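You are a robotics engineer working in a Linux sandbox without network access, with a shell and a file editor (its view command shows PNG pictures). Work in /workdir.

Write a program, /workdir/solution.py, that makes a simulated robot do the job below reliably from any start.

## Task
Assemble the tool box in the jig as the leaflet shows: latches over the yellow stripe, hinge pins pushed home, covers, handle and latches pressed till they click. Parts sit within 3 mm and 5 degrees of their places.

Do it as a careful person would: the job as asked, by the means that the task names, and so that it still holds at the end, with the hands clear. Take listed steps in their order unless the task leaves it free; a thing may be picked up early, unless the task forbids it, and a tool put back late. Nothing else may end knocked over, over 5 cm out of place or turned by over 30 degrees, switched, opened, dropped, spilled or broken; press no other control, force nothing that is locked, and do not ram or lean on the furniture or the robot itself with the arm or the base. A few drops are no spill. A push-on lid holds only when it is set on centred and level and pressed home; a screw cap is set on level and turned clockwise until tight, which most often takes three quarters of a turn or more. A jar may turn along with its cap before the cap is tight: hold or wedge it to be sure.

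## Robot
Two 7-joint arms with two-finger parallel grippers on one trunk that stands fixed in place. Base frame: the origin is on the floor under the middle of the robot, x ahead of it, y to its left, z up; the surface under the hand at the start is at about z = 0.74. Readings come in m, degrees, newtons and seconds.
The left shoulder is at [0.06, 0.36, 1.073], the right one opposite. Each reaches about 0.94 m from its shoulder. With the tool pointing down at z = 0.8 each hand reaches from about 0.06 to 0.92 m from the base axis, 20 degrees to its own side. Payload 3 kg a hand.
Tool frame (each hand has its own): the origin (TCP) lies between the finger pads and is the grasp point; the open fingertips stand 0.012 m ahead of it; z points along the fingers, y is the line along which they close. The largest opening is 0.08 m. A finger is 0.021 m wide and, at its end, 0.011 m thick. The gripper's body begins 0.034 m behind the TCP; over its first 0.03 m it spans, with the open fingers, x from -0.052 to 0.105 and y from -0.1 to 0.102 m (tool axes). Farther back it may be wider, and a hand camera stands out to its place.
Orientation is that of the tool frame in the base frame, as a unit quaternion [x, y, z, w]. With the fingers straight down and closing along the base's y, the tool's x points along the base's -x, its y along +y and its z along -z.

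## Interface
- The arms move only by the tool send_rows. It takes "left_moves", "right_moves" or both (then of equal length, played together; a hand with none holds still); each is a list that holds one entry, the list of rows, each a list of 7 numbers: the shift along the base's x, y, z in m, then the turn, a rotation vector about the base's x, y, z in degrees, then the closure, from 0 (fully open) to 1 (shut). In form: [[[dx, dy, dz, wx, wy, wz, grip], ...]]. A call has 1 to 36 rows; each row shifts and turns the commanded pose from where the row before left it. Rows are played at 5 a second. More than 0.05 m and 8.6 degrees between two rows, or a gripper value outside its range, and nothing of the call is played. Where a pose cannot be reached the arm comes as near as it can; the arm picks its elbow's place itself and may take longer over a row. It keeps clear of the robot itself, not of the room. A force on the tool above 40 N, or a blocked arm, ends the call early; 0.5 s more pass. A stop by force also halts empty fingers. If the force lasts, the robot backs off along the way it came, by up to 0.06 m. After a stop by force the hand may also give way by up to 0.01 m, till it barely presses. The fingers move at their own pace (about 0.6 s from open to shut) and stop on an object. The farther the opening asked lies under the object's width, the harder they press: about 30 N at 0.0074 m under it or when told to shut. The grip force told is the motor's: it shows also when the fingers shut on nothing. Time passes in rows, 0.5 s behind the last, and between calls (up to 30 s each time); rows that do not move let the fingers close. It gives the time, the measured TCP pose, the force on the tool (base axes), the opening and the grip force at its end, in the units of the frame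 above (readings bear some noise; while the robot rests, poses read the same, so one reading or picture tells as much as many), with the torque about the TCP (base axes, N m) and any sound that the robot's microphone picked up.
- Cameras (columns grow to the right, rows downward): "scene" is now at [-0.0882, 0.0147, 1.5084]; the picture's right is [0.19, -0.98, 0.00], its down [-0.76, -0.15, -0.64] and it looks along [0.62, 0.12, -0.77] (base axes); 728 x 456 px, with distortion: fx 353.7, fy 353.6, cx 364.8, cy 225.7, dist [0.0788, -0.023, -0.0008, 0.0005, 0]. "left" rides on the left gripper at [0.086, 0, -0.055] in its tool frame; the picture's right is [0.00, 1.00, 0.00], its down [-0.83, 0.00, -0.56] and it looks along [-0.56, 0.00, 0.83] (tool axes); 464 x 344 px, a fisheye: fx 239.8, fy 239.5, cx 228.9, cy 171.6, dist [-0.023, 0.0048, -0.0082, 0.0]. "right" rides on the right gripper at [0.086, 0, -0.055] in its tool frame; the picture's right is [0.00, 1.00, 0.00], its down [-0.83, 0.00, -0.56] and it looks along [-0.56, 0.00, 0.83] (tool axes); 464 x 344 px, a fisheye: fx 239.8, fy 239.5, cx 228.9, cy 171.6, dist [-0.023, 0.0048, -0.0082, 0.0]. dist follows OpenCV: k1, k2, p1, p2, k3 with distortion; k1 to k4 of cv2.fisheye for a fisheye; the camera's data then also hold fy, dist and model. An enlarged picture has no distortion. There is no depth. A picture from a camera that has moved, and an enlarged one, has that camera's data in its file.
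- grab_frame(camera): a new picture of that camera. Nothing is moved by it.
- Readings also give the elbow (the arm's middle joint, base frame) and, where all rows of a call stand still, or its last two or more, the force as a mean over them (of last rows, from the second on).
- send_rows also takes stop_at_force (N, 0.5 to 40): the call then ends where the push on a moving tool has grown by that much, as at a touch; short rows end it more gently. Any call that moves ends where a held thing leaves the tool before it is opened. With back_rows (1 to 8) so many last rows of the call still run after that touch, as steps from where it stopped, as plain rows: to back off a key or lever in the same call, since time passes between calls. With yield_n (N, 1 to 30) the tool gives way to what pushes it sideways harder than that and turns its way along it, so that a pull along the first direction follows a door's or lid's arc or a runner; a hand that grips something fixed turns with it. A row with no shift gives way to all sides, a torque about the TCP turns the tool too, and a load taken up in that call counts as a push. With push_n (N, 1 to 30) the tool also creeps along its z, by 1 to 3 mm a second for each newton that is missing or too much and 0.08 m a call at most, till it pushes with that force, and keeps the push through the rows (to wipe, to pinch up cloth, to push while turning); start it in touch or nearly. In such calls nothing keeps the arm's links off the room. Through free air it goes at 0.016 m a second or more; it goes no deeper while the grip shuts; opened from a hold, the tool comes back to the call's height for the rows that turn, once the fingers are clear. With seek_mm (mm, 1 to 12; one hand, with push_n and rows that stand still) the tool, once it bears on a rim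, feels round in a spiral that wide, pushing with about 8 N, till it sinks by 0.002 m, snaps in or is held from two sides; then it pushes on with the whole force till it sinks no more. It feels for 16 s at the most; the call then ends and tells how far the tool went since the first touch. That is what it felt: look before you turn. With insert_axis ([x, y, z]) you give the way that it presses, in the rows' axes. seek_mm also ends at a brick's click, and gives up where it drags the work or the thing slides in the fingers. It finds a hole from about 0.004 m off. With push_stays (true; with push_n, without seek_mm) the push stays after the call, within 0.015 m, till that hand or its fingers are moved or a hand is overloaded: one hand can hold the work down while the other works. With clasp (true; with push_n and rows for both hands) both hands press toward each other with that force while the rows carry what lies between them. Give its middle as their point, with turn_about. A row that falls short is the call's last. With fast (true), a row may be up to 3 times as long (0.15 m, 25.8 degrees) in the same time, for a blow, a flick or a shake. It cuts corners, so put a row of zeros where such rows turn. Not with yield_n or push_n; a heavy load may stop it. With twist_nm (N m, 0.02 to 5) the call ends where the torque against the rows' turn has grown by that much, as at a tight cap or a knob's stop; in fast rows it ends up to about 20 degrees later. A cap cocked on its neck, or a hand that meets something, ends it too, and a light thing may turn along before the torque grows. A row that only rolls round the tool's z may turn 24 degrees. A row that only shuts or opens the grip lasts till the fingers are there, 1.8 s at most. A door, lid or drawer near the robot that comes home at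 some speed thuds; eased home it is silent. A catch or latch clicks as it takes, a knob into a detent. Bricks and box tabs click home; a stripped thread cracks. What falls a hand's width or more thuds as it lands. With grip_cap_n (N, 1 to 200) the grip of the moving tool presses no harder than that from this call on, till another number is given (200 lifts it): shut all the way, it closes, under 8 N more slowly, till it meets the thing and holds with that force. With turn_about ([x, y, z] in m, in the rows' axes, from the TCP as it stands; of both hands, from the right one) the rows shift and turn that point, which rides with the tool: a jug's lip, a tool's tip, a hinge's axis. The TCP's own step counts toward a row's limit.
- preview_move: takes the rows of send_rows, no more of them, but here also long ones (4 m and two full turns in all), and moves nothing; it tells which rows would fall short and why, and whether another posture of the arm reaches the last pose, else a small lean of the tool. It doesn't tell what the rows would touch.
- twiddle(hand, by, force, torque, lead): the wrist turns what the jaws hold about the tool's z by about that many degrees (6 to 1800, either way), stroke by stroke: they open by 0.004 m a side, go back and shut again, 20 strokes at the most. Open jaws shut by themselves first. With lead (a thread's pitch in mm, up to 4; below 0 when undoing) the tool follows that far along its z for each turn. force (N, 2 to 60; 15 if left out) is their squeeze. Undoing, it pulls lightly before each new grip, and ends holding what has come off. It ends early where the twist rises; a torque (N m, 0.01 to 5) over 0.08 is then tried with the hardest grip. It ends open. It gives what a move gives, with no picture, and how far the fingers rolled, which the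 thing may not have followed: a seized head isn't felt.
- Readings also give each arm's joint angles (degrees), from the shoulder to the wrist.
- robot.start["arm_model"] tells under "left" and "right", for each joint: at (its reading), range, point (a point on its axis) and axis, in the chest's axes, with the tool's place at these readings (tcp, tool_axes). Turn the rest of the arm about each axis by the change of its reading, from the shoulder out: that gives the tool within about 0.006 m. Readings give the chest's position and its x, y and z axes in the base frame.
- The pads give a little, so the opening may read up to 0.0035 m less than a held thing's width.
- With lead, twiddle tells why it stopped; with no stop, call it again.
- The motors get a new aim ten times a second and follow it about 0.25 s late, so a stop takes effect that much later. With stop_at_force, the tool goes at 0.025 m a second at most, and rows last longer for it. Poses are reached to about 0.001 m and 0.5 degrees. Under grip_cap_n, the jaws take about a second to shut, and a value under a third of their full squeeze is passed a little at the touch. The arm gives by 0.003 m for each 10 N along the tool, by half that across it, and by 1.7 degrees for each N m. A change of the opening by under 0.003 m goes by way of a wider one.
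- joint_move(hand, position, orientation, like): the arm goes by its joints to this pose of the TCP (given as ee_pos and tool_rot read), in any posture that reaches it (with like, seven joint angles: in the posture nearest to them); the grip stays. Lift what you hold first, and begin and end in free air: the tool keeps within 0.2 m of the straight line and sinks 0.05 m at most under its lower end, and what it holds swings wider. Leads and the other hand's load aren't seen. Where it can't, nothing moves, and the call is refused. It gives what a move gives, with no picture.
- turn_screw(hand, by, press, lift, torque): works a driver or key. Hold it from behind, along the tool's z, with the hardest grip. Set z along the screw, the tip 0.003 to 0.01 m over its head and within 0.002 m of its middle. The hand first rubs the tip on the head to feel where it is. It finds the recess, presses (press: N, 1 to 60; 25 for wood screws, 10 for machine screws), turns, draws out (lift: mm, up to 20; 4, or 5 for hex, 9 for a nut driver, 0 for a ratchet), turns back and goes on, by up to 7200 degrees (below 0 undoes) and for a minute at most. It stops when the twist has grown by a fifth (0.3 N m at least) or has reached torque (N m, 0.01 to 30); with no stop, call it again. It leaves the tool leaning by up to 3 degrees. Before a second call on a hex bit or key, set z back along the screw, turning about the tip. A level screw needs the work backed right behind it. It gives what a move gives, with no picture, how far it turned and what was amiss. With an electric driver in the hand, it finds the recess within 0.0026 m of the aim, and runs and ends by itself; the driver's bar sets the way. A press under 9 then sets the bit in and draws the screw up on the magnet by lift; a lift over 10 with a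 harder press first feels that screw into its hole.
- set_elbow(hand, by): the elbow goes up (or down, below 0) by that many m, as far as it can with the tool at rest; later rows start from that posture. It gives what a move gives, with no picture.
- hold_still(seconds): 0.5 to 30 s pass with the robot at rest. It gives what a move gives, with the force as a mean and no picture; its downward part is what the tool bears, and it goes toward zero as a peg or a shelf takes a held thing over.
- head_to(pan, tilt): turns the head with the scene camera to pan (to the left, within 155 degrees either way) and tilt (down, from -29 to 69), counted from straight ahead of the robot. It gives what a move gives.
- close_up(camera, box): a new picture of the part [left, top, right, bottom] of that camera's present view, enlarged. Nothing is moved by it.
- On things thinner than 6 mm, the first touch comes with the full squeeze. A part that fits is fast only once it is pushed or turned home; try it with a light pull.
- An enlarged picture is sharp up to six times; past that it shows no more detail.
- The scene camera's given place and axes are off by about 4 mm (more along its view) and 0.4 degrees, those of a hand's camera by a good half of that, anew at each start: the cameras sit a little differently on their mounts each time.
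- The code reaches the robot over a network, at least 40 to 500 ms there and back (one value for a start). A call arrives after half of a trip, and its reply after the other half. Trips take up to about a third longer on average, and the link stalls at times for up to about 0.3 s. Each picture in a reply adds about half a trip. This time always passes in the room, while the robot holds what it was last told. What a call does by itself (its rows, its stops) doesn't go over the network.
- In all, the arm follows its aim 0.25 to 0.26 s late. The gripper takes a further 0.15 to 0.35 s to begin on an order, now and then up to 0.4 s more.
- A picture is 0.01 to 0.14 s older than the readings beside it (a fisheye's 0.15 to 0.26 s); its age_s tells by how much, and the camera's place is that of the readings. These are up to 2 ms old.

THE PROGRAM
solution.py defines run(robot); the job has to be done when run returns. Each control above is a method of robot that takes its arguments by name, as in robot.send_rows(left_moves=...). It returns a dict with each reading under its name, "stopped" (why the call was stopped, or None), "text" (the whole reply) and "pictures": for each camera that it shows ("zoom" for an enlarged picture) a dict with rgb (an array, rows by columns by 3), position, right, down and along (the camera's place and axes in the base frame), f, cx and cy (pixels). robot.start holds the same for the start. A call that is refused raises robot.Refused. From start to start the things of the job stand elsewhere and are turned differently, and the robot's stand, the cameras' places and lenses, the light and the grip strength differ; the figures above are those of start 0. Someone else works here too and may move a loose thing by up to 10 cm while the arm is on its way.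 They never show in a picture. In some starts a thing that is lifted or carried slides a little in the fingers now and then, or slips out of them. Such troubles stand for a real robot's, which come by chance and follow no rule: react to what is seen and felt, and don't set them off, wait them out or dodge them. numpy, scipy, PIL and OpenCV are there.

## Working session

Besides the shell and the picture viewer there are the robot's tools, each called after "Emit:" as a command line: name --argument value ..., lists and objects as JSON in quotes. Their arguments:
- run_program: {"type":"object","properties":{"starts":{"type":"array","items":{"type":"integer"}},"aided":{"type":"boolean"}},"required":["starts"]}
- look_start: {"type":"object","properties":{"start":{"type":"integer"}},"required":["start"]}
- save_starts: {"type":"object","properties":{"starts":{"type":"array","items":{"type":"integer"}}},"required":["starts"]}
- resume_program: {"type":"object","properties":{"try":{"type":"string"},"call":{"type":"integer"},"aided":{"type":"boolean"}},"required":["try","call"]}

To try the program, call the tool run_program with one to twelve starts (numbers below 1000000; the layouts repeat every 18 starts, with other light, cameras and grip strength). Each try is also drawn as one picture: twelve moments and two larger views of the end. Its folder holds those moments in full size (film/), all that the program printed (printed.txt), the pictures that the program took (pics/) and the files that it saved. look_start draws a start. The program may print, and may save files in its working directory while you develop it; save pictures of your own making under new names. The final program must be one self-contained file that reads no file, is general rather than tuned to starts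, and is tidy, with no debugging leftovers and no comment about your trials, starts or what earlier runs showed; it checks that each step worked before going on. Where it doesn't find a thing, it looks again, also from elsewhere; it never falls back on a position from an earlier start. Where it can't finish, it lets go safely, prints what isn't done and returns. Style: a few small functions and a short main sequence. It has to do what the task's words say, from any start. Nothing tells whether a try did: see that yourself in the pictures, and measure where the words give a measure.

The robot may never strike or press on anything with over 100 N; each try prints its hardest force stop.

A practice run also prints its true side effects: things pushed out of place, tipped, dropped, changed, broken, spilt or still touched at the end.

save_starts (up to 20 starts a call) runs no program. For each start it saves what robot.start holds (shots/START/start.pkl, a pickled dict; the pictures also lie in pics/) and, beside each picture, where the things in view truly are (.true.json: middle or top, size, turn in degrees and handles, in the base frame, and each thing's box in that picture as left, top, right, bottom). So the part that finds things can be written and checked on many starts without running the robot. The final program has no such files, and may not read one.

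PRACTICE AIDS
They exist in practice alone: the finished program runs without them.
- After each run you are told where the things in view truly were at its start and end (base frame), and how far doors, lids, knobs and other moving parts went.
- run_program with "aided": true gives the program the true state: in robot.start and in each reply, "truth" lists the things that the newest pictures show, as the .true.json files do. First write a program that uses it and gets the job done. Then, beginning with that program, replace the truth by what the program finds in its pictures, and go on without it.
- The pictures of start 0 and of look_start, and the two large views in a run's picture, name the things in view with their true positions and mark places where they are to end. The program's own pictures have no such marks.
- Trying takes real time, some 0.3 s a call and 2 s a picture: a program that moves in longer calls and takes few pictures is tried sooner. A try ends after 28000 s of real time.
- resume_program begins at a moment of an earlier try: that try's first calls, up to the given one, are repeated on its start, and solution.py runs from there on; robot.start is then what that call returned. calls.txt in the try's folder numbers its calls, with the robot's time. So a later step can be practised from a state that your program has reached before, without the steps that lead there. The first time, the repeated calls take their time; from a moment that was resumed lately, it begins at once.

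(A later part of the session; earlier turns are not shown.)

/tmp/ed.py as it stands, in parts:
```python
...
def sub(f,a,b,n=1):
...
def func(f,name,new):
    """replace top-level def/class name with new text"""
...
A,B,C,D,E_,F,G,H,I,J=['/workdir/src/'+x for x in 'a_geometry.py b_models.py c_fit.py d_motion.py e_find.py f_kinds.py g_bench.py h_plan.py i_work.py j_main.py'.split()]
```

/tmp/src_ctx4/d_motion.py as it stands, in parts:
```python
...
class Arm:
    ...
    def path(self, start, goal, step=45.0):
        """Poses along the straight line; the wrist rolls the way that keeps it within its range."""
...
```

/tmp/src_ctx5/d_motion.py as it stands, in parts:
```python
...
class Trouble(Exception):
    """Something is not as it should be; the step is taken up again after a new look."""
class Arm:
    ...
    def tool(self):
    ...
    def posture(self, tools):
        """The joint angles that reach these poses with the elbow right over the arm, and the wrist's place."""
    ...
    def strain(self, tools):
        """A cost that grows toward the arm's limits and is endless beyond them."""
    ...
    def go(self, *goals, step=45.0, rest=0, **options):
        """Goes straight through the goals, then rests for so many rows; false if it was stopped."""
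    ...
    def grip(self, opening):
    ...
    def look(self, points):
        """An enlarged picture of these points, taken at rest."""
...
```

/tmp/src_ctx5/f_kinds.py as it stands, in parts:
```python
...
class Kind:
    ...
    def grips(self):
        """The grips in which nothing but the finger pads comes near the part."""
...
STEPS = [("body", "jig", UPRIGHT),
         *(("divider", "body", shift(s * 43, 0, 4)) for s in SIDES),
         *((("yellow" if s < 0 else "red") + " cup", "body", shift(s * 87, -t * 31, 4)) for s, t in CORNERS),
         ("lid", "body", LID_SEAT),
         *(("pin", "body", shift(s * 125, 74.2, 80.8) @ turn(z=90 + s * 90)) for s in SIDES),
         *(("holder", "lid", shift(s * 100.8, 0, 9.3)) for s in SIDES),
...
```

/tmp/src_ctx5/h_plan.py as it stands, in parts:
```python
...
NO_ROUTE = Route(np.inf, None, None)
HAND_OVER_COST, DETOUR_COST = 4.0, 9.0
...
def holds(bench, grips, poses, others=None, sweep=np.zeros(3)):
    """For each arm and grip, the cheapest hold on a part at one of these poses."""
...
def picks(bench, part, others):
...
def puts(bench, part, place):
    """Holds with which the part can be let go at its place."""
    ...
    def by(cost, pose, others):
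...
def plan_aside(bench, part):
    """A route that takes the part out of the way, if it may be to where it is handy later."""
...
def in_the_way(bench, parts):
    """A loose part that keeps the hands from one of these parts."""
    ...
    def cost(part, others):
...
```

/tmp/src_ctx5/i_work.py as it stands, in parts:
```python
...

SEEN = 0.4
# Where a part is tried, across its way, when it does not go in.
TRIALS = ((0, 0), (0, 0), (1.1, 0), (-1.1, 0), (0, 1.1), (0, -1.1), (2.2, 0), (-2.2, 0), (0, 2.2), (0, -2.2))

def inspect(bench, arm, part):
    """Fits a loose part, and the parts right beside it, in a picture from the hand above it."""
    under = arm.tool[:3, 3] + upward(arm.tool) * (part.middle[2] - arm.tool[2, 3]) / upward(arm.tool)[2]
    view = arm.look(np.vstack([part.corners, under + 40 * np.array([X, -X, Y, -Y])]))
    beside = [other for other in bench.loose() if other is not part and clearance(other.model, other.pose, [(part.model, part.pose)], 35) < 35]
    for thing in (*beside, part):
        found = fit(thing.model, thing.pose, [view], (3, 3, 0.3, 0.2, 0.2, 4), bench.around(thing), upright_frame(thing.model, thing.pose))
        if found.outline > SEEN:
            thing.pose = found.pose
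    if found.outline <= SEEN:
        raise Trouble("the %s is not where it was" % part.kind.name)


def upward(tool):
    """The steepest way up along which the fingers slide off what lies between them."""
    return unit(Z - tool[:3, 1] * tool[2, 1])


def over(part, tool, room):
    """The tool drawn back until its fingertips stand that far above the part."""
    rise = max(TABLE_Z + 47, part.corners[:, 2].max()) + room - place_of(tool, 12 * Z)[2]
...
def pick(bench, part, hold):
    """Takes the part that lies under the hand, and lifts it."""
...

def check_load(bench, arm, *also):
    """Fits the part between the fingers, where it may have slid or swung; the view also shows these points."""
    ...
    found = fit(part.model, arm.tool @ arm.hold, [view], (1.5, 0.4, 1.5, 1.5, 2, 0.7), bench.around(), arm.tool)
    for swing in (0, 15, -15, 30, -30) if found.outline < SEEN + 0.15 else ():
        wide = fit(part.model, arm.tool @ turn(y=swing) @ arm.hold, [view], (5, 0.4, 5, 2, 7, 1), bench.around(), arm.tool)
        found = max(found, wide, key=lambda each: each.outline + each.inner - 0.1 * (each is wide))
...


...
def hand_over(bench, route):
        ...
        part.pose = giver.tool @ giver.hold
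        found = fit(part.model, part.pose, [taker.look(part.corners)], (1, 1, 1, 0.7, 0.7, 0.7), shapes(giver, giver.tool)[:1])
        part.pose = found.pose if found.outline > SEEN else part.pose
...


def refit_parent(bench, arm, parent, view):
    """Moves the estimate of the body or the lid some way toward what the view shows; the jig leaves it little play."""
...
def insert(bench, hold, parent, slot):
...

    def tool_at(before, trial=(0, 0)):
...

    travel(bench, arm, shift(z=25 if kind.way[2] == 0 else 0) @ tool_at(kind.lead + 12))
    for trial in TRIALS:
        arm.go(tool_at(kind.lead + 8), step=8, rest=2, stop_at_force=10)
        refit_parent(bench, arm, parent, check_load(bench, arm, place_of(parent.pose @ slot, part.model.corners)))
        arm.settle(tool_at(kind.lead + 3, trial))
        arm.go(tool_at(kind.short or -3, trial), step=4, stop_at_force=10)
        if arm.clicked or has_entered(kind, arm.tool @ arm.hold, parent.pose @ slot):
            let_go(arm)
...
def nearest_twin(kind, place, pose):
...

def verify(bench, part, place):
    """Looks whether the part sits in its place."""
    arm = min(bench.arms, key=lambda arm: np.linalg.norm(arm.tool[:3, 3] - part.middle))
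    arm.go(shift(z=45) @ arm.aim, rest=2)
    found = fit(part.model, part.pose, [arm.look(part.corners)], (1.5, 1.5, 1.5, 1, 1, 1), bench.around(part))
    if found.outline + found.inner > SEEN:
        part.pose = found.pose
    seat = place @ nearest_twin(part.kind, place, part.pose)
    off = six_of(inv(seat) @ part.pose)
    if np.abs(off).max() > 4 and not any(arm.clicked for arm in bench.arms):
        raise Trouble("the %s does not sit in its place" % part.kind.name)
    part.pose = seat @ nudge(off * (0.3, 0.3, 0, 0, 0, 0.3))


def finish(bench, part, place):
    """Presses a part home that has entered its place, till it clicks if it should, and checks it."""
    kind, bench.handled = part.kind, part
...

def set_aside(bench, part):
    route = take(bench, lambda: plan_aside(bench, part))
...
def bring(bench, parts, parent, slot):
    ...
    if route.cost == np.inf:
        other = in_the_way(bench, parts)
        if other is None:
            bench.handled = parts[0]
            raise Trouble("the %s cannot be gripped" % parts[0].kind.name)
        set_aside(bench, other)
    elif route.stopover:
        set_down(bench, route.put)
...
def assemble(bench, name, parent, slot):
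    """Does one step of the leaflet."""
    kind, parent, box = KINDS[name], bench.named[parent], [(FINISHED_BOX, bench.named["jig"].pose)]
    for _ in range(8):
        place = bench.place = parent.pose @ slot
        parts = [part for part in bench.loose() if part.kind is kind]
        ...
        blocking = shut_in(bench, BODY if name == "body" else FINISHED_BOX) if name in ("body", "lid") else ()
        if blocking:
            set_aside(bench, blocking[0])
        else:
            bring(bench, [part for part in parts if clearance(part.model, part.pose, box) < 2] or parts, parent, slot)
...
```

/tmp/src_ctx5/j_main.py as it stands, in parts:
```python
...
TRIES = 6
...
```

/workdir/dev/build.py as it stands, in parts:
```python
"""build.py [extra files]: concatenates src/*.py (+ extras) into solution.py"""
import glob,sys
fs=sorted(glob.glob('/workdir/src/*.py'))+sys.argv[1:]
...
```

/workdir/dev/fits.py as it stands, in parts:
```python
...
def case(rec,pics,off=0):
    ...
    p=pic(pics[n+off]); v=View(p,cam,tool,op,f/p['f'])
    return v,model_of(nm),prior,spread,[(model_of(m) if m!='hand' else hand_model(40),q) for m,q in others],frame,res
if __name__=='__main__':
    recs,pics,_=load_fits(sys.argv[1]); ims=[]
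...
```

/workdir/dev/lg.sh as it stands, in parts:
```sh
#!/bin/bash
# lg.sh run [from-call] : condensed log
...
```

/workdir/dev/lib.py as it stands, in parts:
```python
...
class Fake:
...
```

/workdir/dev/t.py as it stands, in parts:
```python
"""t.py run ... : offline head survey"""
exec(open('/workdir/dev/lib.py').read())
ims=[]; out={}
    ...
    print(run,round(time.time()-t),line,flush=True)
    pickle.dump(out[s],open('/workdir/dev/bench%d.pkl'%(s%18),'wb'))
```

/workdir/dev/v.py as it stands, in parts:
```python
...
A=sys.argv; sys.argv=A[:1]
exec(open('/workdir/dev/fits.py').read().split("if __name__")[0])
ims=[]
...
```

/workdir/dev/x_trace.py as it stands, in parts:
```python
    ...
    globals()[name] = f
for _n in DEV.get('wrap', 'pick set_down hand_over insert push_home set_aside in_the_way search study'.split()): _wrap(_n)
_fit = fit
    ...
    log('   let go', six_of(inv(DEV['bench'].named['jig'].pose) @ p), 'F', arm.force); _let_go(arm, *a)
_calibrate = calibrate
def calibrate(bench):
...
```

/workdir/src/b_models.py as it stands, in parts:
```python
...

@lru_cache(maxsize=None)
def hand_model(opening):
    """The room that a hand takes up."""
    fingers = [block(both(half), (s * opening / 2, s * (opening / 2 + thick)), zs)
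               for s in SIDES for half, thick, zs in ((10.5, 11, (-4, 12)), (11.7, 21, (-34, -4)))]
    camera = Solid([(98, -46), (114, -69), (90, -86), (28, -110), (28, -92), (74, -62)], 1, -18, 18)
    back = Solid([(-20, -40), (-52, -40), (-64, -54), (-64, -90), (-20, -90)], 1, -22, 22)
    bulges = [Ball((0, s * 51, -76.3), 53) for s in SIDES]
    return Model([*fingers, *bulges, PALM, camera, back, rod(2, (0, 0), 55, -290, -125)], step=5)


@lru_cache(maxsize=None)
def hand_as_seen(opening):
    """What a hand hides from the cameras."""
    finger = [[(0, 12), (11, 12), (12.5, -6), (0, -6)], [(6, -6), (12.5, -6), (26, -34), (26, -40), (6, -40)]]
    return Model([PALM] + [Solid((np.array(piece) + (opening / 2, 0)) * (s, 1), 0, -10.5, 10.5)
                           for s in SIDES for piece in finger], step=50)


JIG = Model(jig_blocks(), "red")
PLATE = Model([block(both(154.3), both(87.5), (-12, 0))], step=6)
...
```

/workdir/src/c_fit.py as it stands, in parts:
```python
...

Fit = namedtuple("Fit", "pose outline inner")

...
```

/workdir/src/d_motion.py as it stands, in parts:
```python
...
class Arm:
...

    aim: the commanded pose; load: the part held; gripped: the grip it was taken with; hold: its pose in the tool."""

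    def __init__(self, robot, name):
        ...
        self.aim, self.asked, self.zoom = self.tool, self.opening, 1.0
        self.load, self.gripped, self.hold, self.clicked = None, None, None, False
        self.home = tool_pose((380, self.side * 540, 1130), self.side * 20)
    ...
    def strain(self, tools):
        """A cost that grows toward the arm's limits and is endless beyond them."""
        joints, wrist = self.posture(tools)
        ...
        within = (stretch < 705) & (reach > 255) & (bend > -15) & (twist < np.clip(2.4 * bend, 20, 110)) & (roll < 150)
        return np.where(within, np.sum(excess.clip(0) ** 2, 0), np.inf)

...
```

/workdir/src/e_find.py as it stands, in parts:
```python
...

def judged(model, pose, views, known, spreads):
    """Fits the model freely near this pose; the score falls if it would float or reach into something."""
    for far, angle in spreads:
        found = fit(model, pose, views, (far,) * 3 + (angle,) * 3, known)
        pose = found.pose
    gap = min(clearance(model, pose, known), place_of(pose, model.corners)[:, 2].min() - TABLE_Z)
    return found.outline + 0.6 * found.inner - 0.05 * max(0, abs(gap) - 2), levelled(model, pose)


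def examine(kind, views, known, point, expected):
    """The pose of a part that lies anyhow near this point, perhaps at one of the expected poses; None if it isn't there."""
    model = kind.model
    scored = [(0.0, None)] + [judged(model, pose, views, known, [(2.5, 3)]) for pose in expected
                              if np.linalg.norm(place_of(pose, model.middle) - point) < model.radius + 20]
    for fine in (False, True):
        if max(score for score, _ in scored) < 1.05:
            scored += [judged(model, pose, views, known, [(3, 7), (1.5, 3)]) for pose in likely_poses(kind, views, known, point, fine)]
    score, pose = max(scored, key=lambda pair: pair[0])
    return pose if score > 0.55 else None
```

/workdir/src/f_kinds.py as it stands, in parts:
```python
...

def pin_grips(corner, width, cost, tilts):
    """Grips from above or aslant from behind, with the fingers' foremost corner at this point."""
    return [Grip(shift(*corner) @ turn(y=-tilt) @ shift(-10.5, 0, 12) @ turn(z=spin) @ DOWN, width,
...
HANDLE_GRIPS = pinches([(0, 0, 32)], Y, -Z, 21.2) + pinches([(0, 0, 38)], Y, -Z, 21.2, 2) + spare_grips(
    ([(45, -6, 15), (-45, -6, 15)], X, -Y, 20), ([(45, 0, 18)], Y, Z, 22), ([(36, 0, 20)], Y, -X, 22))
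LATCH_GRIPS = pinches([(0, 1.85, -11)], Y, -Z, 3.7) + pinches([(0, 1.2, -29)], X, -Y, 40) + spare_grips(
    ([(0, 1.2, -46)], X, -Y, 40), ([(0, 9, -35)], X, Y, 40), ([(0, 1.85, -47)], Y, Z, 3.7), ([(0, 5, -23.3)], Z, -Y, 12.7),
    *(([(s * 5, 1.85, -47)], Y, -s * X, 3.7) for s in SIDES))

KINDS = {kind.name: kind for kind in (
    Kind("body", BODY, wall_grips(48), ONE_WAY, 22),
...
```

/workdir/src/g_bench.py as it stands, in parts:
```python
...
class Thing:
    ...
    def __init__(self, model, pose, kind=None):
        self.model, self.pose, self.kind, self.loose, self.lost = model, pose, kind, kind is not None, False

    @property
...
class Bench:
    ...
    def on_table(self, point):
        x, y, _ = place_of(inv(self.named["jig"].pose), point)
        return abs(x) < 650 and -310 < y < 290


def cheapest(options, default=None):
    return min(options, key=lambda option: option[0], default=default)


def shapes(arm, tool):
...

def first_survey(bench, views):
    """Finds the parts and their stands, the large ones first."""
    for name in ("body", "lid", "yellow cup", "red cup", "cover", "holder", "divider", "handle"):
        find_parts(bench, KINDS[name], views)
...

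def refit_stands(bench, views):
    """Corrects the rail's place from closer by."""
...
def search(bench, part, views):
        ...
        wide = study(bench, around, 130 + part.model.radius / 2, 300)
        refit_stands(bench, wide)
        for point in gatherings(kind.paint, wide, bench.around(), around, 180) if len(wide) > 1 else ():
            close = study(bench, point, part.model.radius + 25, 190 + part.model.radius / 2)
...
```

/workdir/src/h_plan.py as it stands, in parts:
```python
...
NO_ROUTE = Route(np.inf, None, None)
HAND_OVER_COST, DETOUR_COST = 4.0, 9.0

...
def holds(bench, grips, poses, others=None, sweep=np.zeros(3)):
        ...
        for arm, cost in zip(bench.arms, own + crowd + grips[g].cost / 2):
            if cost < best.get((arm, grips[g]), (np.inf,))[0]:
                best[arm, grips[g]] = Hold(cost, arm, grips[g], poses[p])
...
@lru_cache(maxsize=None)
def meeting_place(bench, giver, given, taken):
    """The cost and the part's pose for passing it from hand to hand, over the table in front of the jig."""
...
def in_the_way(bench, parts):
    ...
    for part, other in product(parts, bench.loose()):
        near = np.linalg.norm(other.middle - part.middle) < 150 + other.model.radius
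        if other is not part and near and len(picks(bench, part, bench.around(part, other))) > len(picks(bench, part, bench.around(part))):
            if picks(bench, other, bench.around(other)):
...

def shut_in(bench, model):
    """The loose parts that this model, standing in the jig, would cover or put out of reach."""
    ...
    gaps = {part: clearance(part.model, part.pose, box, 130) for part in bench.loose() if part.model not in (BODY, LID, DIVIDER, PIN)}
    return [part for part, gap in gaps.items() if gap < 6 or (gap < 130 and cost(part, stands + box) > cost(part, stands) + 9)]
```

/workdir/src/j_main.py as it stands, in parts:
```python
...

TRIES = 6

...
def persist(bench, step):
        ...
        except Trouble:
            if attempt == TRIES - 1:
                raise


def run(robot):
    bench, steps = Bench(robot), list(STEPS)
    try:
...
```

```bash
cd /workdir && python - <<'E'
exec(open('/workdir/dev/ed.py').read())
# arms: remembered misses
sub(D,'''    aim: the commanded pose; load: the part held; gripped: the grip it was taken with; hold: its pose in the tool."""''',
'''    aim: the commanded pose; load: the part held; gripped: the grip it was taken with; hold: its pose in the tool;
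    misses: the poses at which something has gone wrong."""''')
sub(D,'''self.load, self.gripped, self.hold, self.clicked = None, None, None, False''','''self.load, self.gripped, self.hold, self.clicked, self.misses = None, None, None, False, []''')
sub(D,'''        """A cost that grows toward the arm's limits and is endless beyond them."""''','''        """A cost that grows near a miss and toward the arm's limits, and is endless beyond them."""''')
sub(D,'''        return np.where(within, np.sum(excess.clip(0) ** 2, 0), np.inf)''','''        shunned = sum(8 * np.exp(8 * (np.sum(tools[..., :3, :3] * miss[:3, :3], (-1, -2)) - 3))
                      * (np.linalg.norm(tools[..., :3, 3] - miss[:3, 3], axis=-1) < 80) for miss in self.misses)
        return np.where(within, np.sum(excess.clip(0) ** 2, 0) + shunned, np.inf)''')
# examine
func(E_,'judged','''
def judged(model, pose, views, known, spreads):
    """Fits the model freely near this pose; gives a score and the pose."""
    for far, angle in spreads:
        found = fit(model, pose, views, (far,) * 3 + (angle,) * 3, known)
        pose = found.pose
    return found.outline + 0.6 * found.inner, levelled(model, pose)


def unsupported(model, pose, known):
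    """By how much the model would float there, or reach into something."""
    return abs(min(clearance(model, pose, known), place_of(pose, model.corners)[:, 2].min() - TABLE_Z))
''')
sub(E_,'''        if max(score for score, _ in scored) < 1.05:
            scored += [judged(model, pose, views, known, [(3, 7), (1.5, 3)]) for pose in likely_poses(kind, views, known, point, fine)]
''','''        for guess in likely_poses(kind, views, known, point, fine) if max(score for score, _ in scored) < 1.05 else ():
            score, pose = judged(model, guess, views, known, [(3, 7), (1.5, 3)])
            scored.append((score - 0.05 * max(0, unsupported(model, pose, known) - 2), pose))
''')
sub(F,'pin_grips','edge_grips',0)
sub(F,'''    """Grips from above or aslant from behind, with the fingers' foremost corner at this point."""''','''    """Grips from above or aslant from behind, with the fingers' foremost edge at this point."""''')
sub(F,'''KINDS = {kind''','''DRAGS = edge_grips((0, 0, 0), 0, 0, (10, 27, 44))

KINDS = {kind''')
sub(F,'''for s in SIDES))

DRAGS''','''for s in SIDES))
DRAGS''')
# stands
func(G,'refit_stands','''
def refit_stands(bench):
    """Corrects the places of the rail and the pins' block from closer by."""
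    stands = [thing for thing in bench.things if thing.model in (RAIL, PIN_BLOCK)]
    views = study(bench, np.mean([stand.middle for stand in stands], 0), 150, 300) if stands else []
    for stand in stands:
        found = fit(stand.model, stand.pose, views, (5, 3, 0.1, 0.05, 0.05, 0.5), bench.around(stand))
        if found.outline > SEEN:
            stand.pose = found.pose
''')
sub(G,'''        refit_stands(bench, wide)
''','')
sub(I,'''SEEN = 0.4
''','')
sub(C,'''Fit = namedtuple(''','''# A thing counts as seen when a fit shows this share of its outline.
SEEN = 0.4
Fit = namedtuple(''')
sub(J,'''    first_survey(bench, views)
''','''    first_survey(bench, views)
    refit_stands(bench)
''')
sub(G,'''self.loose, self.lost = model, pose, kind, kind is not None, False''','''self.loose, self.lost = model, pose, kind, kind is not None, False
        self.times_moved = 0''')
# meeting place
func(H,'meeting_place','''
@lru_cache(maxsize=None)
def meeting_place(bench, giver, given, taken):
    """The cost and the part's pose for passing it from hand to hand, over the table in front of the jig."""
    jig = bench.named["jig"].pose
    across = Rotation.align_vectors([-giver.side * Y], [given.tool[:3, 2] - taken.tool[:3, 2]])[0].as_rotvec(degrees=True)
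    level = turn(*across) @ shift(*-given.tool[:3, 3])
    rolled = [turn(x=tilt) @ turn(y=roll) @ level for tilt in (-15, 0, 15) for roll in range(0, 360, 15)]
    rolled = [pose for pose in rolled if max((pose @ grip.tool)[2, 2] for grip in (given, taken)) < 0.05]
    spots = np.array([shift(jig[0, 3] - 175, y, TABLE_Z + z) @ turn(z=yaw)
                      for y, z, yaw in product((-60, 0, 60), (190, 250), range(-60, 61, 20))])
    poses = (spots[:, None] @ np.array(rolled)).reshape(-1, 4, 4)
    costs = giver.strain(poses @ given.tool) + bench.other(giver).strain(poses @ taken.tool) + (poses[:, 2, 3] - TABLE_Z - 190) / 50
    tall = [(FINISHED_BOX, jig)] + [(model, pose) for model, pose in bench.around() if model is LEAFLET]
    for k in np.argsort(costs)[:200]:
        hands = [(hand_model(80), poses[k] @ grip.tool @ shift(z=back)) for grip in (given, taken) for back in (0, -130)]
        if lowest(hands) > TABLE_Z + 80 and all(clearance(*hand, tall, 30) >= 30 for hand in hands):
            return costs[k], poses[k]
    return np.inf, None
''')
sub(H,'''def shut_in(''','''def plan_drag(bench, part):
    """A hold with which shut fingers bear on a low part, and the move that draws it into the open; None if there is none."""
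    others, corners = bench.around(part), part.corners
    top = corners[corners[:, 2] > corners[:, 2].max() - 1.5].mean(0)
    tight, options = clearance(part.model, part.pose, others, 1) - 0.5, []
    for yaw, far in product(range(0, 360, 30), (35, 70)) if top[2] < TABLE_Z + 32 and tight > -4 else ():
        move = far * turn(z=yaw)[:3, 0]
        if bench.within_spread(top + move) and all(
                clearance(part.model, shift(*k * move) @ part.pose, others, 1) > tight for k in np.arange(0.2, 1.1, 0.2)):
            options.append((-len(picks(bench, Thing(part.model, shift(*move) @ part.pose, part.kind), others)), move))
    for _, move in sorted(options, key=lambda option: option[0]):
        hold = cheapest(holds(bench, DRAGS, [shift(*top) @ turn(z=yaw) for yaw in range(0, 360, 30)], others, move).values())
        if hold:
            return hold, move
    return None


def shut_in(''')
sub(H,'''    return [part for part, gap in gaps.items() if gap < 6 or (gap < 130 and cost(part, stands + box) > cost(part, stands) + 9)]''',
'''    return [part for part, gap in gaps.items()
            if gap < 6 or (gap < 130 and part.times_moved < 3 and cost(part, stands + box) > cost(part, stands) + 9)]''')
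sub(G,'''        return abs(x) < 650 and -310 < y < 290
''','''        return abs(x) < 650 and -310 < y < 290

    def within_spread(self, point):
        """Whether the point lies among the places at which the things were first found."""
        at = place_of(inv(self.named["jig"].pose), point)[:2]
        return (self.extent[0] < at).all() and (at < self.extent[1]).all()
''')
# work
func(I,'inspect','''
def inspect(bench, arm, part):
    """Fits a loose part, and the parts right beside it, in a picture from the hand above it."""
    def fit_within(thing, far):
        frame = upright_frame(thing.model, thing.pose)
        return fit(thing.model, thing.pose, [view], (far, far, 0.3, 0.2, 0.2, far + 1), bench.around(thing), frame)

    under = arm.tool[:3, 3] + upward(arm.tool) * (part.middle[2] - arm.tool[2, 3]) / upward(arm.tool)[2]
    view = arm.look(np.vstack([part.corners, under + 40 * np.array([X, -X, Y, -Y])]))
    beside = [other for other in bench.loose()
              if other is not part and clearance(other.model, other.pose, [(part.model, part.pose)], 35) < 35]
    for thing in (*beside, part):
        found = fit_within(thing, 3)
        if thing is part and found.outline < SEEN + 0.15:
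            found = max(found, fit_within(part, 9), key=lambda each: each.outline + each.inner - 0.2 * (each is not found))
        if found.outline > SEEN:
            thing.pose = found.pose
    if found.outline <= SEEN:
        raise Trouble("the %s is not where it was" % part.kind.name)
''')
sub(I,'''def check_load(bench, arm, *also):''','''def check_load(bench, arm, *also, doubtful=False):''')
sub(I,'''if found.outline < SEEN + 0.15 else ():
        wide''','''if doubtful or found.outline < SEEN + 0.15 else ():
        wide''')
sub(I,'''    for trial in TRIALS:
        arm.go(tool_at(kind.lead + 8), step=8, rest=2, stop_at_force=10)
        refit_parent(bench, arm, parent, check_load(bench, arm, place_of(parent.pose @ slot, part.model.corners)))
''','''    for count, trial in enumerate(TRIALS):
        arm.go(tool_at(kind.lead + 8), step=8, rest=2, stop_at_force=10)
        view = check_load(bench, arm, place_of(parent.pose @ slot, part.model.corners), doubtful=count > 0)
        refit_parent(bench, arm, parent, view)
''')
sub(I,'''has_entered(kind, arm.tool @ arm.hold, parent.pose @ slot):''','''has_entered(kind, arm.tool @ arm.hold, parent.pose @ slot, 3.5):''')
sub(I,'''shapes(giver, giver.tool)[:1])''','''[(hand_as_seen(round(giver.opening)), giver.tool)])''')
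func(I,'has_entered','''
def sits(kind, pose, place, short):
    """Whether a part at this pose is in line with its place, and no more than so far short of it."""
    off = pose @ inv(nearest_twin(kind, place, pose))
    move = place_of(inv(place) @ off, kind.model.middle) - kind.model.middle
    left, slack = move @ -kind.way, min(short, 5)
    return -6 < left < short and np.linalg.norm(move + left * kind.way) < slack + 0.5 and apart(off, place)[1] < 2 * slack


def has_entered(kind, pose, place, short=SEATED):
    """Whether a part at this pose is in its place, or so far in that it can be pushed home."""
    return sits(kind, pose, place, (kind.lead + kind.short) / 2 if kind.pushes else short)
''')
sub(I,'''# Where a part is tried,''','''# How far from its place a part may seem to be when it is home.
SEATED = 2.5
# Where a part is tried,''')
func(I,'verify','''
def verify(bench, part, place):
    """Looks whether the part sits in its place, if need be from several sides."""
    def fit_to(views):
        return fit(part.model, part.pose, views, (1.5, 1.5, 1.5, 1, 1, 1), bench.around(part))

    arm = min(bench.arms, key=lambda arm: np.linalg.norm(arm.tool[:3, 3] - part.middle))
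    arm.go(shift(z=45) @ arm.aim, rest=2)
    found, clicked = fit_to([arm.look(part.corners)]), any(arm.clicked for arm in bench.arms)
    if not clicked and (found.outline < SEEN or not sits(part.kind, found.pose, place, SEATED)):
        found = fit_to(study(bench, part.middle, part.model.radius + 25, 190 + part.model.radius / 2))
        if found.outline < SEEN or not sits(part.kind, found.pose, place, SEATED):
            raise Trouble("the %s does not sit in its place" % part.kind.name)
    seat = place @ nearest_twin(part.kind, place, part.pose)
    part.pose = seat @ nudge(six_of(inv(seat) @ found.pose) * (0.3, 0.3, 0, 0, 0, 0.3) * (found.outline > SEEN))
''')
func(I,'set_aside','''
def drag(bench, part, hold, move):
    """Bears lightly on the part with shut fingers, draws it over the table and finds it anew."""
    arm, tool, bench.handled = hold.arm, hold.pose @ hold.grip.tool, part
    park(bench, bench.other(arm))
    arm.asked = 0
    travel(bench, arm, shift(z=15) @ tool)
    if not arm.go(shift(z=-5) @ tool, step=3, stop_at_force=3):
        arm.go(arm.aim, rest=5, push_n=8)
        arm.go(shift(*move) @ arm.aim, step=4, push_n=8)
    arm.aim = arm.tool
    arm.go(shift(z=30) @ arm.aim)
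    part.pose, part.lost = shift(*0.8 * move) @ part.pose, True
    search(bench, part, head_views(bench))


def make_room(bench, parts):
    """For parts that the fingers cannot get at: takes a neighbour away, or draws one of them into the open."""
    other = in_the_way(bench, parts)
    if other:
        other.times_moved += 1
        return set_aside(bench, other)
    for part in parts:
        way = plan_drag(bench, part)
        if way:
            return drag(bench, part, *way)
    bench.handled = parts[0]
    raise Trouble("the %s cannot be gripped" % parts[0].kind.name)


def set_aside(bench, part):
    route = take(bench, lambda: plan_aside(bench, part))
    if route.cost == np.inf:
        make_room(bench, [part])
    else:
        set_down(bench, route.put)
''')
sub(I,'''        other = in_the_way(bench, parts)
        if other is None:
            bench.handled = parts[0]
            raise Trouble("the %s cannot be gripped" % parts[0].kind.name)
        set_aside(bench, other)
''','''        make_room(bench, parts)
''')
sub(I,'''        if blocking:
            set_aside''','''        if blocking:
            blocking[0].times_moved += 1
            set_aside''')
sub(I,'''    for _ in range(8):
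        place = bench''','''    for _ in range(12):
        place = bench''')
sub(H,'''        near = np.linalg.norm(other.middle - part.middle) < 150 + other.model.radius
        if other is not part and near and''','''        near = np.linalg.norm(other.middle - part.middle) < 150 + other.model.radius
        if other is not part and near and other.times_moved < 3 and''')
sub(H,'''            if cost < best.get((arm, grips[g]), (np.inf,))[0]:''','''            if cost < best.get((arm, grips[g]), (HOPELESS,))[0]:''')
sub(H,'''HAND_OVER_COST, DETOUR_COST = 4.0, 9.0''','''HAND_OVER_COST, DETOUR_COST, HOPELESS = 4.0, 9.0, 30.0''')
sub(J,'TRIES = 6','TRIES = 9')
sub(J,'''            if attempt == TRIES - 1:
                raise
''','''            if attempt == TRIES - 1:
                raise
            for arm in bench.arms:
                arm.misses.append(arm.aim)
            meeting_place.cache_clear()
''')
E
cat > dev/p.py <<'E'
"""p.py [-m seed] N... : offline planner over layouts (with -m: one or two parts moved at random)"""
exec(open('/workdir/dev/lib.py').read())
def bench_of(n):
    b=Bench(Fake(n)); f='/workdir/dev/bench%d.pkl'
    if os.path.exists(f%n):
        for nm,p,k in pickle.load(open(f%n,'rb')): b.add(CUPS[nm] if nm in CUPS else globals()[nm],p,KINDS.get(k))
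    else:
        T=truth(n); d=[t for t in T if t['name']=='divider']
        j=shift(round(d[0]['centre'][0]*1000+177),round(np.mean([t['centre'][1] for t in d])*1000-165),0)
        for nm,p,k in pickle.load(open(f%0,'rb')):
            if k in(None,'pin','divider'): b.add(globals()[nm],j@shift(-615,-100)@p,KINDS.get(k))
        c=0
        for t in sorted(T,key=lambda t:t['centre'][0]):
            k={'body':'body','lid':'lid','cup':'cup','holder':'holder','cover':'cover','latch':'latch'}.get(t['name'].split()[-1])
            if not k: continue
            if k=='cup': k=('yellow cup','red cup')[c//2]; c+=1
            K=KINDS[k]; p=turn(z=t['yaw'])@resting(K.model,K.rests)[0]
            b.add(K.model,shift(*np.array(t['centre'][:2])*1000-place_of(p,K.model.middle)[:2])@p,K)
    b.named['jig']=b.things[0]
    for t in b.things:
        if t.model is RAIL: t.pose[:2,3]=b.things[0].pose[:2,3]+(-210,-85)
    for t in b.things:
        if t.model is LATCH and t.pose[2,3]<760:   # lift onto the base or the plate
            st=[(x.model,x.pose) for x in b.things if x.kind is None]; p0=t.pose; best=None
            for lift,ax,ang in sorted(product(np.arange(0,10,0.7),(0,1,2,3),np.arange(-18,19,2)),key=lambda q:q[0]+abs(q[2])*.001):
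                m=t.middle; p=shift(*m+lift*Z)@turn(*ang*(p0[:3,:3]@unit(np.array([X,Z,X+Z,X-Z][ax]))))@shift(*-m)@p0
                if place_of(p,LATCH.corners)[:,2].min()>739.8 and clearance(LATCH,p,st,1)>-0.2: t.pose=p; break
    sp=place_of(inv(b.named['jig'].pose),np.vstack([t.corners for t in b.things]))[:,:2]; b.extent=np.array([sp.min(0),np.minimum(sp.max(0),(np.inf,200))])
    return b
def desc(h):
    t=h.pose@h.grip.tool; le=np.degrees(np.arccos(-t[2,2]))
    return '%s%.0f(%d,%d,%d)'%(h.arm.name[0],h.cost,np.linalg.norm(le),np.linalg.norm(h.arm.posture(t)[1]),h.arm.posture(t)[0][6]+45)
OUT=[]
def take(b,choose):
    r,part=choose()
    if r.cost<np.inf:
        r.pick.arm.load=part
        if r.stopover or r.cost>(14 if part.kind.name in('pin','latch') else 9):
            OUT.append(f'{part.kind.name[:3]}:{desc(r.pick)}'+('~' if r.meeting is not None else '>')+desc(r.put)+('@' if r.stopover else '')+'=%d'%r.cost)
    return r
def _load(b):
    a=[a for a in b.arms if a.load][0]; p,a.load=a.load,None; return p
def set_down(b,h): _load(b).pose=h.pose
def hand_over(b,r): pass
def insert(b,h,parent,slot): _load(b).pose=parent.pose@slot
def drag(b,part,hold,move): OUT.append(f'DRAG {part.kind.name} {desc(hold)} {move[:2].round()}'); part.pose=shift(*.8*move)@part.pose
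def finish(b,part,place):
    part.loose=False; b.named[part.kind.name]=part; K=part.kind
    if K.pushes:
        h=cheapest(holds(b,K.pushes,[place@t for t in K.twins],b.around(part)).values())
        if h is None or h.cost>5: OUT.append(K.name[:3]+' push:'+(desc(h) if h else 'NONE'))
def disturb(b,kind,rng):
    for p in [p for p in b.loose() if p.kind.name==kind and kind not in('pin','divider')]:
        for _ in range(200):
            q=shift(*turn(z=rng.uniform(0,360))[:2,0]*rng.uniform(30,100))@p.pose
            if b.within_spread(place_of(q,p.model.middle)) and clearance(p.model,q,b.around(p))>6: p.pose=q; break
if __name__=='__main__':
  A=sys.argv[1:]; seed=None
  if A[0]=='-m': seed=int(A[1]); A=A[2:]
  for n in map(int,A):
    b=bench_of(n); OUT.clear(); t0=time.time(); rng=np.random.default_rng([seed or 0,n]); done=set()
    for name,par,slot in STEPS:
        if seed and name not in done: disturb(b,name,rng); done.add(name)
        if not [p for p in b.loose() if p.kind.name==name]: continue
        try: assemble(b,name,par,slot)
        except Trouble as e:
            ps=[p for p in b.loose() if p.kind.name==name]; h=b.handled or ps[0]
            OUT.append(f'**FAIL {name}: {e} {(h.middle-b.named["jig"].pose[:3,3]).round()} picks {len(picks(b,h,b.around(h)))} puts {len(puts(b,ps[0],b.named[par].pose@slot))}**')
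            ps[0].pose=b.named[par].pose@slot; finish(b,ps[0],ps[0].pose)
    print(n,' '.join(OUT),'t=%d'%(time.time()-t0),flush=True)
E
(timeout 560 python dev/p.py 0 1 2 3 4 5 6 7 8 > /tmp/p1.txt 2>&1 & timeout 560 python dev/p.py 9 10 11 12 13 14 15 16 17 > /tmp/p2.txt 2>&1; wait); cat /tmp/p1.txt /tmp/p2.txt
```

```text
0 hol:r4(16,465,57)>r9(15,657,70)=13 lat:r7(7,411,76)>r5(15,429,11)@=32 t=30
1 han:l1(0,620,-9)>l0(0,576,-61)@=12 bod:l10(24,703,92)>l2(24,582,-58)=12 pin:l5(10,458,84)>l9(10,665,-34)=14 pin push:r5(30,676,-53) lat:l2(38,619,11)~r10(36,672,140)=17 lat:l6(11,471,48)~r4(11,626,-25)=15 t=33
2 hol:r0(12,521,61)>r0(11,534,8)@=10 han:l4(0,495,11)>l1(0,600,-70)@=14 lat:r7(15,552,-43)>r5(15,654,-58)@=29 lat:l6(7,519,-86)>l5(15,577,-42)@=30 t=41
3 hol:r2(0,603,-4)>r0(0,578,-35)@=14 lat:r0(12,549,92)>r0(11,629,67)@=16 lid:r5(23,674,111)>r5(24,676,-41)=10 han:l0(12,471,6)>l0(11,562,76)@=10 t=46
4 han:r1(12,431,8)>r0(11,642,-57)@=11 lat:l5(8,548,79)>l4(0,625,49)@=29 lat:l6(0,498,-42)>l4(0,559,0)@=29 t=41
5 han:l4(0,573,16)>l1(0,617,84)@=14 lat:l7(0,503,83)>l5(0,616,15)@=28 t=34
6 han:r6(23,588,-16)>r2(24,627,-49)@=18 **FAIL lid: the latch cannot be gripped [-95.  30.  -5.] picks 0 puts 217** hol:l5(23,649,-80)>l5(24,647,-71)=9 lat:r10(45,460,71)~l7(36,507,109)=23 **FAIL latch: the latch cannot be gripped [-95.  30.  -5.] picks 0 puts 17** t=36
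7 han:l3(0,487,13)>l1(0,598,-10)@=14 lat:r0(0,570,0)>r0(0,587,89)@=19 lat:l10(0,408,-99)>l4(0,619,50)@=33 t=43
8 han:r0(0,628,0)>r0(0,549,-35)@=16 red:l2(36,644,39)>l13(36,693,-70)=15 lid:r6(12,677,54)>r4(11,662,-108)=10 hol:r1(24,549,54)>r10(24,689,-85)=10 lat:r5(8,526,-99)>r4(0,611,52)@=27 **FAIL latch: the latch cannot be gripped [ -18. -162.   -5.] picks 0 puts 16** t=26
9 han:l0(0,542,-18)>l0(0,566,84)@=10 hol:r9(15,526,-52)>r9(15,583,-90)=17 lat:l5(11,544,-29)~r3(24,648,-25)=14 lat:r9(6,461,-67)>r4(0,598,3)@=31 t=36
10 red:r5(24,681,107)>r5(24,600,75)=10 red:l0(12,550,36)>l0(11,472,59)@=10 lat:r6(15,608,119)>r4(0,632,122)@=26 pin:l5(30,542,129)>l10(30,680,-53)=15 pin push:l5(30,676,-53) lat:l4(0,539,-38)>l0(0,572,-55)@=22 t=37
11 lat:l7(0,485,125)>l4(0,612,46)@=27 t=27
12 hol:r5(16,453,48)>r8(15,634,66)=12 t=19
13 hol:l4(23,580,-42)>l5(24,623,-79)=9 han:r8(43,505,81)>r7(44,547,65)@=24 lat:l0(12,481,-109)>l2(11,603,71)@=21 t=32
14 lat:r13(24,684,-2)>r5(32,584,-92)@=37 **FAIL lid: the latch cannot be gripped [  93. -115.   -5.] picks 0 puts 179** hol:r6(11,448,5)>r4(11,644,59)=9 lat:r6(11,498,19)~l3(24,632,0)=14 **FAIL latch: the latch cannot be gripped [  93. -115.   -5.] picks 0 puts 16** t=21
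15 DRAG latch l4(10,503,102) [ -0. -35.] lat:l8(0,550,-89)>l5(0,630,-126)@=28 lat:l4(39,476,10)~r6(24,473,118)=17 t=39
16 hol:r2(12,481,-81)>r0(11,615,-29)@=15 bod:l7(0,654,39)>l7(0,648,-108)=13 lat:r5(0,564,-41)>r4(0,633,2)@=27 t=31
17 lat:r3(18,666,-45)>r1(24,392,27)@=20 t=29
```

```bash
cd /workdir && W=230 bash dev/lg.sh 019_start6 0 107 | grep -v "fit\|study" ; cat > /tmp/a.py <<'E'
import sys; sys.argv=sys.argv[:1]
exec(open('/workdir/dev/p.py').read().split("if __name__")[0])
for n in (6,8,14):
    b=bench_of(n); j=b.named['jig'].pose[:3,3]
    for p in b.loose():
        if p.model is LATCH:
            P=picks(b,p,b.around(p)); print(n,(p.middle-j).round(),p.pose[2,:3],round(yaw_of(p.pose)),len(P),cheapest(P.values(),NO_ROUTE).cost,clearance(LATCH,p.pose,b.around(p)), plan_drag(b,p) is not None)
exec(open('/workdir/dev/st.py').read())
b=at_call('019_start6',75); j=b.named['jig'].pose[:3,3]
for p in b.loose():
    if p.model is LATCH:
        P=picks(b,p,b.around(p)); print((p.middle-j).round(),p.pose[2,:3],round(yaw_of(p.pose)),len(P),cheapest(P.values(),NO_ROUTE).cost,clearance(LATCH,p.pose,b.around(p)), plan_drag(b,p) is not None)
E
python /tmp/a.py
```

```text
 49 67.3 calibrated [([1.12, 1.89, 2.27, 0.05, -0.03, -0.16], np.float64(1.0024)), ([0.13, 1.91, 1.76, 0.28, -0.2, 0.14], np.float64(1.0009))] [665.02, -50.13, 751.97, 0.02, 0.01, -90.03]
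 49 67.3 search LATCH@[569 -20 747] 
 73 127.5 examined latch [65, 69, 73] [566.4 -17.7 773.1] (array([562.5, -21.1, 757.2]), [-0.16, 0.93, -0.32], -110) real 59
 73 127.5 === assemble body [0 0 0] real 269
 73 127.5 set_aside LATCH@[562 -21 757]
 77 165.1 pick LATCH@[561 -21 757] Hold(left c1.9 w40 at [560 -22 766] spin 154 lean [5 -10] post [37 40 0 109 -23 26 -146])
 80 176.0 closed 39.5 of 40 F [-0.4 -0.8 -0.1]
 81 177.3 set_down Hold(left c0.3 w40 at [443 -255 755] spin -120 lean [-10 6] post [56 54 0 84 17 37 -77])
 86 186.2 ! left row 8: TOUCH [] at [441.2 -257.8 758.2] F [-1.3, 0.8, 0.6] w 39.5
 86 186.2 let go [232.1 -238.2 -9.7 80.6 46.3 47] F [-1.3 0.8 0.6]
 92 197.3 pick BODY@[709 268 785] Hold(left c0.7 w2 at [643 284 800] spin -104 lean [0 0] post [7 31 0 118 0 30 -96])
 95 204.7 closed 3.0 of 2.5 F [-1 0 0.3]
 96 206.1 insert Hold(left c0.0 w2 at [602 -50 812] spin -90 lean [0 -0] post [37 42 0 95 0 41 -52]) JIG@[665 -50 761] [0 0 0 0 0 0]
103 216.8 let go [0.3 0.2 0.8 0.1 -0.1 -0] F [-1.3 1.4 4.2]
107 221.4 === assemble divider [-43 0 4] real 375
6 [-139. -111.   -5.] [ 0.  1. -0.] -174 9 4.001240477106007 15.0 True
6 [-95.  30.  -5.] [-0.  1. -0.] -111 0 inf -3.7093922955963183 False
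8 [-169. -122.   -2.] [-0.14  0.99  0.  ] -21 11 4.550946308938548 -0.05064678114579075 True
8 [ -18. -162.   -5.] [ 0.  1. -0.] -34 0 inf -3.7121349502589176 False
14 [  93. -115.   -5.] [0. 1. 0.] 103 0 inf -3.6999999999999975 False
14 [109. -32.   3.] [-0.15  0.98 -0.15] 46 1 12.926583801991384 0.09737673966102989 True
[-139. -111.   -5.] [ 0.  1. -0.] -174 10 4.001304831478452 15.0 True
[-103.   29.    5.] [-0.16  0.93 -0.32] -110 24 0.9645747877692264 2.3087871098074215 True
```

```bash
cd /workdir && sed -i 's/np.arange(0,10,0.7),(0,1,2,3),np.arange(-18,19,2)/np.arange(0,15,0.7),(0,1,2,3),np.arange(-30,31,2)/' dev/p.py && (timeout 570 python dev/p.py -m 1 0 1 2 3 4 5 6 7 8 > /tmp/p1.txt 2>&1 & timeout 570 python dev/p.py -m 2 9 10 11 12 13 14 15 16 17 > /tmp/p2.txt 2>&1; wait); cat /tmp/p1.txt /tmp/p2.txt | python -c "
import sys,re
for l in sys.stdin:
    print(l.split()[0], ' '.join(re.findall(r'\*\*.*?\*\*|DRAG \w+|\w+ push:NONE|\w+:\S+=[2-9]\d|t=\d+',l)))"
```

```text
0 lat:l5(7,518,-92)>l5(15,582,-43)@=29 t=40
1 t=35
2 lat:r7(15,552,-43)>r5(15,654,-58)@=29 lat:l5(7,467,-89)>l5(15,577,-42)@=29 t=43
3 **FAIL handle: the handle cannot be gripped [-18. 209.  12.] picks 0 puts 56** t=49
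4 lat:l8(7,502,95)>l6(15,592,112)@=33 t=41
5 lat:l7(0,503,83)>l5(0,616,15)@=28 t=38
6 lat:r4(7,550,89)>r1(11,570,48)@=22 DRAG latch t=43
7 lat:l7(0,479,74)>l4(0,612,-99)@=30 t=42
8 lat:r5(0,629,-84)>r5(0,573,76)@=31 lat:r8(15,574,101)>r6(15,488,-68)@=32 lat:l11(23,620,90)>l6(32,502,-91)@=36 t=36
9 **FAIL handle: the handle cannot be gripped [ 79. 181.  12.] picks 0 puts 48** lat:l2(13,493,15)>l0(11,574,-24)@=22 lat:l10(15,554,100)>l4(15,605,-48)@=33 t=51
10 lat:r6(23,612,110)>r4(0,632,122)@=26 t=39
11 lat:l7(0,485,125)>l4(0,612,46)@=27 t=26
12 t=18
13 t=20
14 lat:r13(24,684,-2)>r5(32,584,-92)@=37 **FAIL lid: the latch cannot be gripped [  93. -115.   -5.] picks 0 puts 179** DRAG holder **FAIL latch: the latch cannot be gripped [ 135. -108.   -5.] picks 0 puts 16** t=25
15 DRAG latch lat:l8(0,550,-89)>l5(0,630,-126)@=28 t=32
16 lat:r6(15,631,-60)>r6(15,600,-20)@=29 t=33
17 lat:r7(3,671,28)>r6(15,374,-115)@=31 lat:r1(24,393,23)>r1(24,627,-19)@=20 t=29
```

```bash
cd /workdir && python - <<'E'
exec(open('/workdir/dev/ed.py').read())
func(H,'plan_drag','''
def plan_drag(bench, part):
    """A hold with which shut fingers bear on the part, and a move that draws it into the open without tipping it."""
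    others, corners, model = bench.around(part), part.corners, part.model
    top = corners[corners[:, 2] > corners[:, 2].max() - 1.5].mean(0)
    longest, tight, options = part.pose[:3, np.argmax(model.half)], clearance(model, part.pose, others, 1) - 0.5, []
    for yaw, far in product(range(0, 360, 30), (35, 70)) if tight > -6 else ():
        way = turn(z=yaw)[:3, :3] @ unit(longest * (1, 1, 0))
        steady = (np.abs(way @ part.pose[:3, :3]) / model.half).max() * (top[2] - TABLE_Z) < 1.4
        poses = [shift(*k * far * way) @ part.pose for k in np.linspace(0.2, 1, 5)]
        if steady and bench.within_spread(top + far * way) and all(clearance(model, pose, others, 1) > tight for pose in poses):
            options.append((-len(picks(bench, Thing(model, poses[-1], part.kind), others)), far * way))
    for _, move in sorted(options, key=lambda option: option[0]):
        hold = cheapest(holds(bench, DRAGS, [shift(*top) @ turn(z=yaw) for yaw in range(0, 360, 30)], others, move).values())
        if hold:
            return hold, move
    return None
''')
sub(F,'''    ([(45, -6, 15), (-45, -6, 15)], X, -Y, 20),''','''    ([(44, 0, 33)], Y, -Z, 22), ([(45, -6, 15), (-45, -6, 15)], X, -Y, 20),''')
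T='/workdir/dev/x_trace.py'
sub(T,"'pick set_down hand_over","'drag pick set_down hand_over")
sub(T,"_calibrate = calibrate","""_verify = verify
def verify(bench, part, place):
    _verify(bench, part, place); log('   off', (six_of(inv(place @ nearest_twin(part.kind, place, part.pose)) @ part.pose) / 0.3)[[0, 1, 5]])
_calibrate = calibrate""")
sub('/workdir/dev/fits.py',"hand_model(40)","hand_as_seen(40)")
E
python dev/p.py -m 1 3 | cut -c1-600; python dev/build.py dev/x_trace.py; python -c "import solution"
```

```text
3 hol:r2(0,603,-4)>r0(0,578,-35)@=14 lat:r0(12,549,92)>r0(11,629,67)@=16 han:l0(12,471,6)>l0(11,562,76)@=10 han:l7(15,652,-102)>l4(15,617,-36)=11 lat:r9(11,702,-114)~l3(24,594,-37)=17 t=46
```

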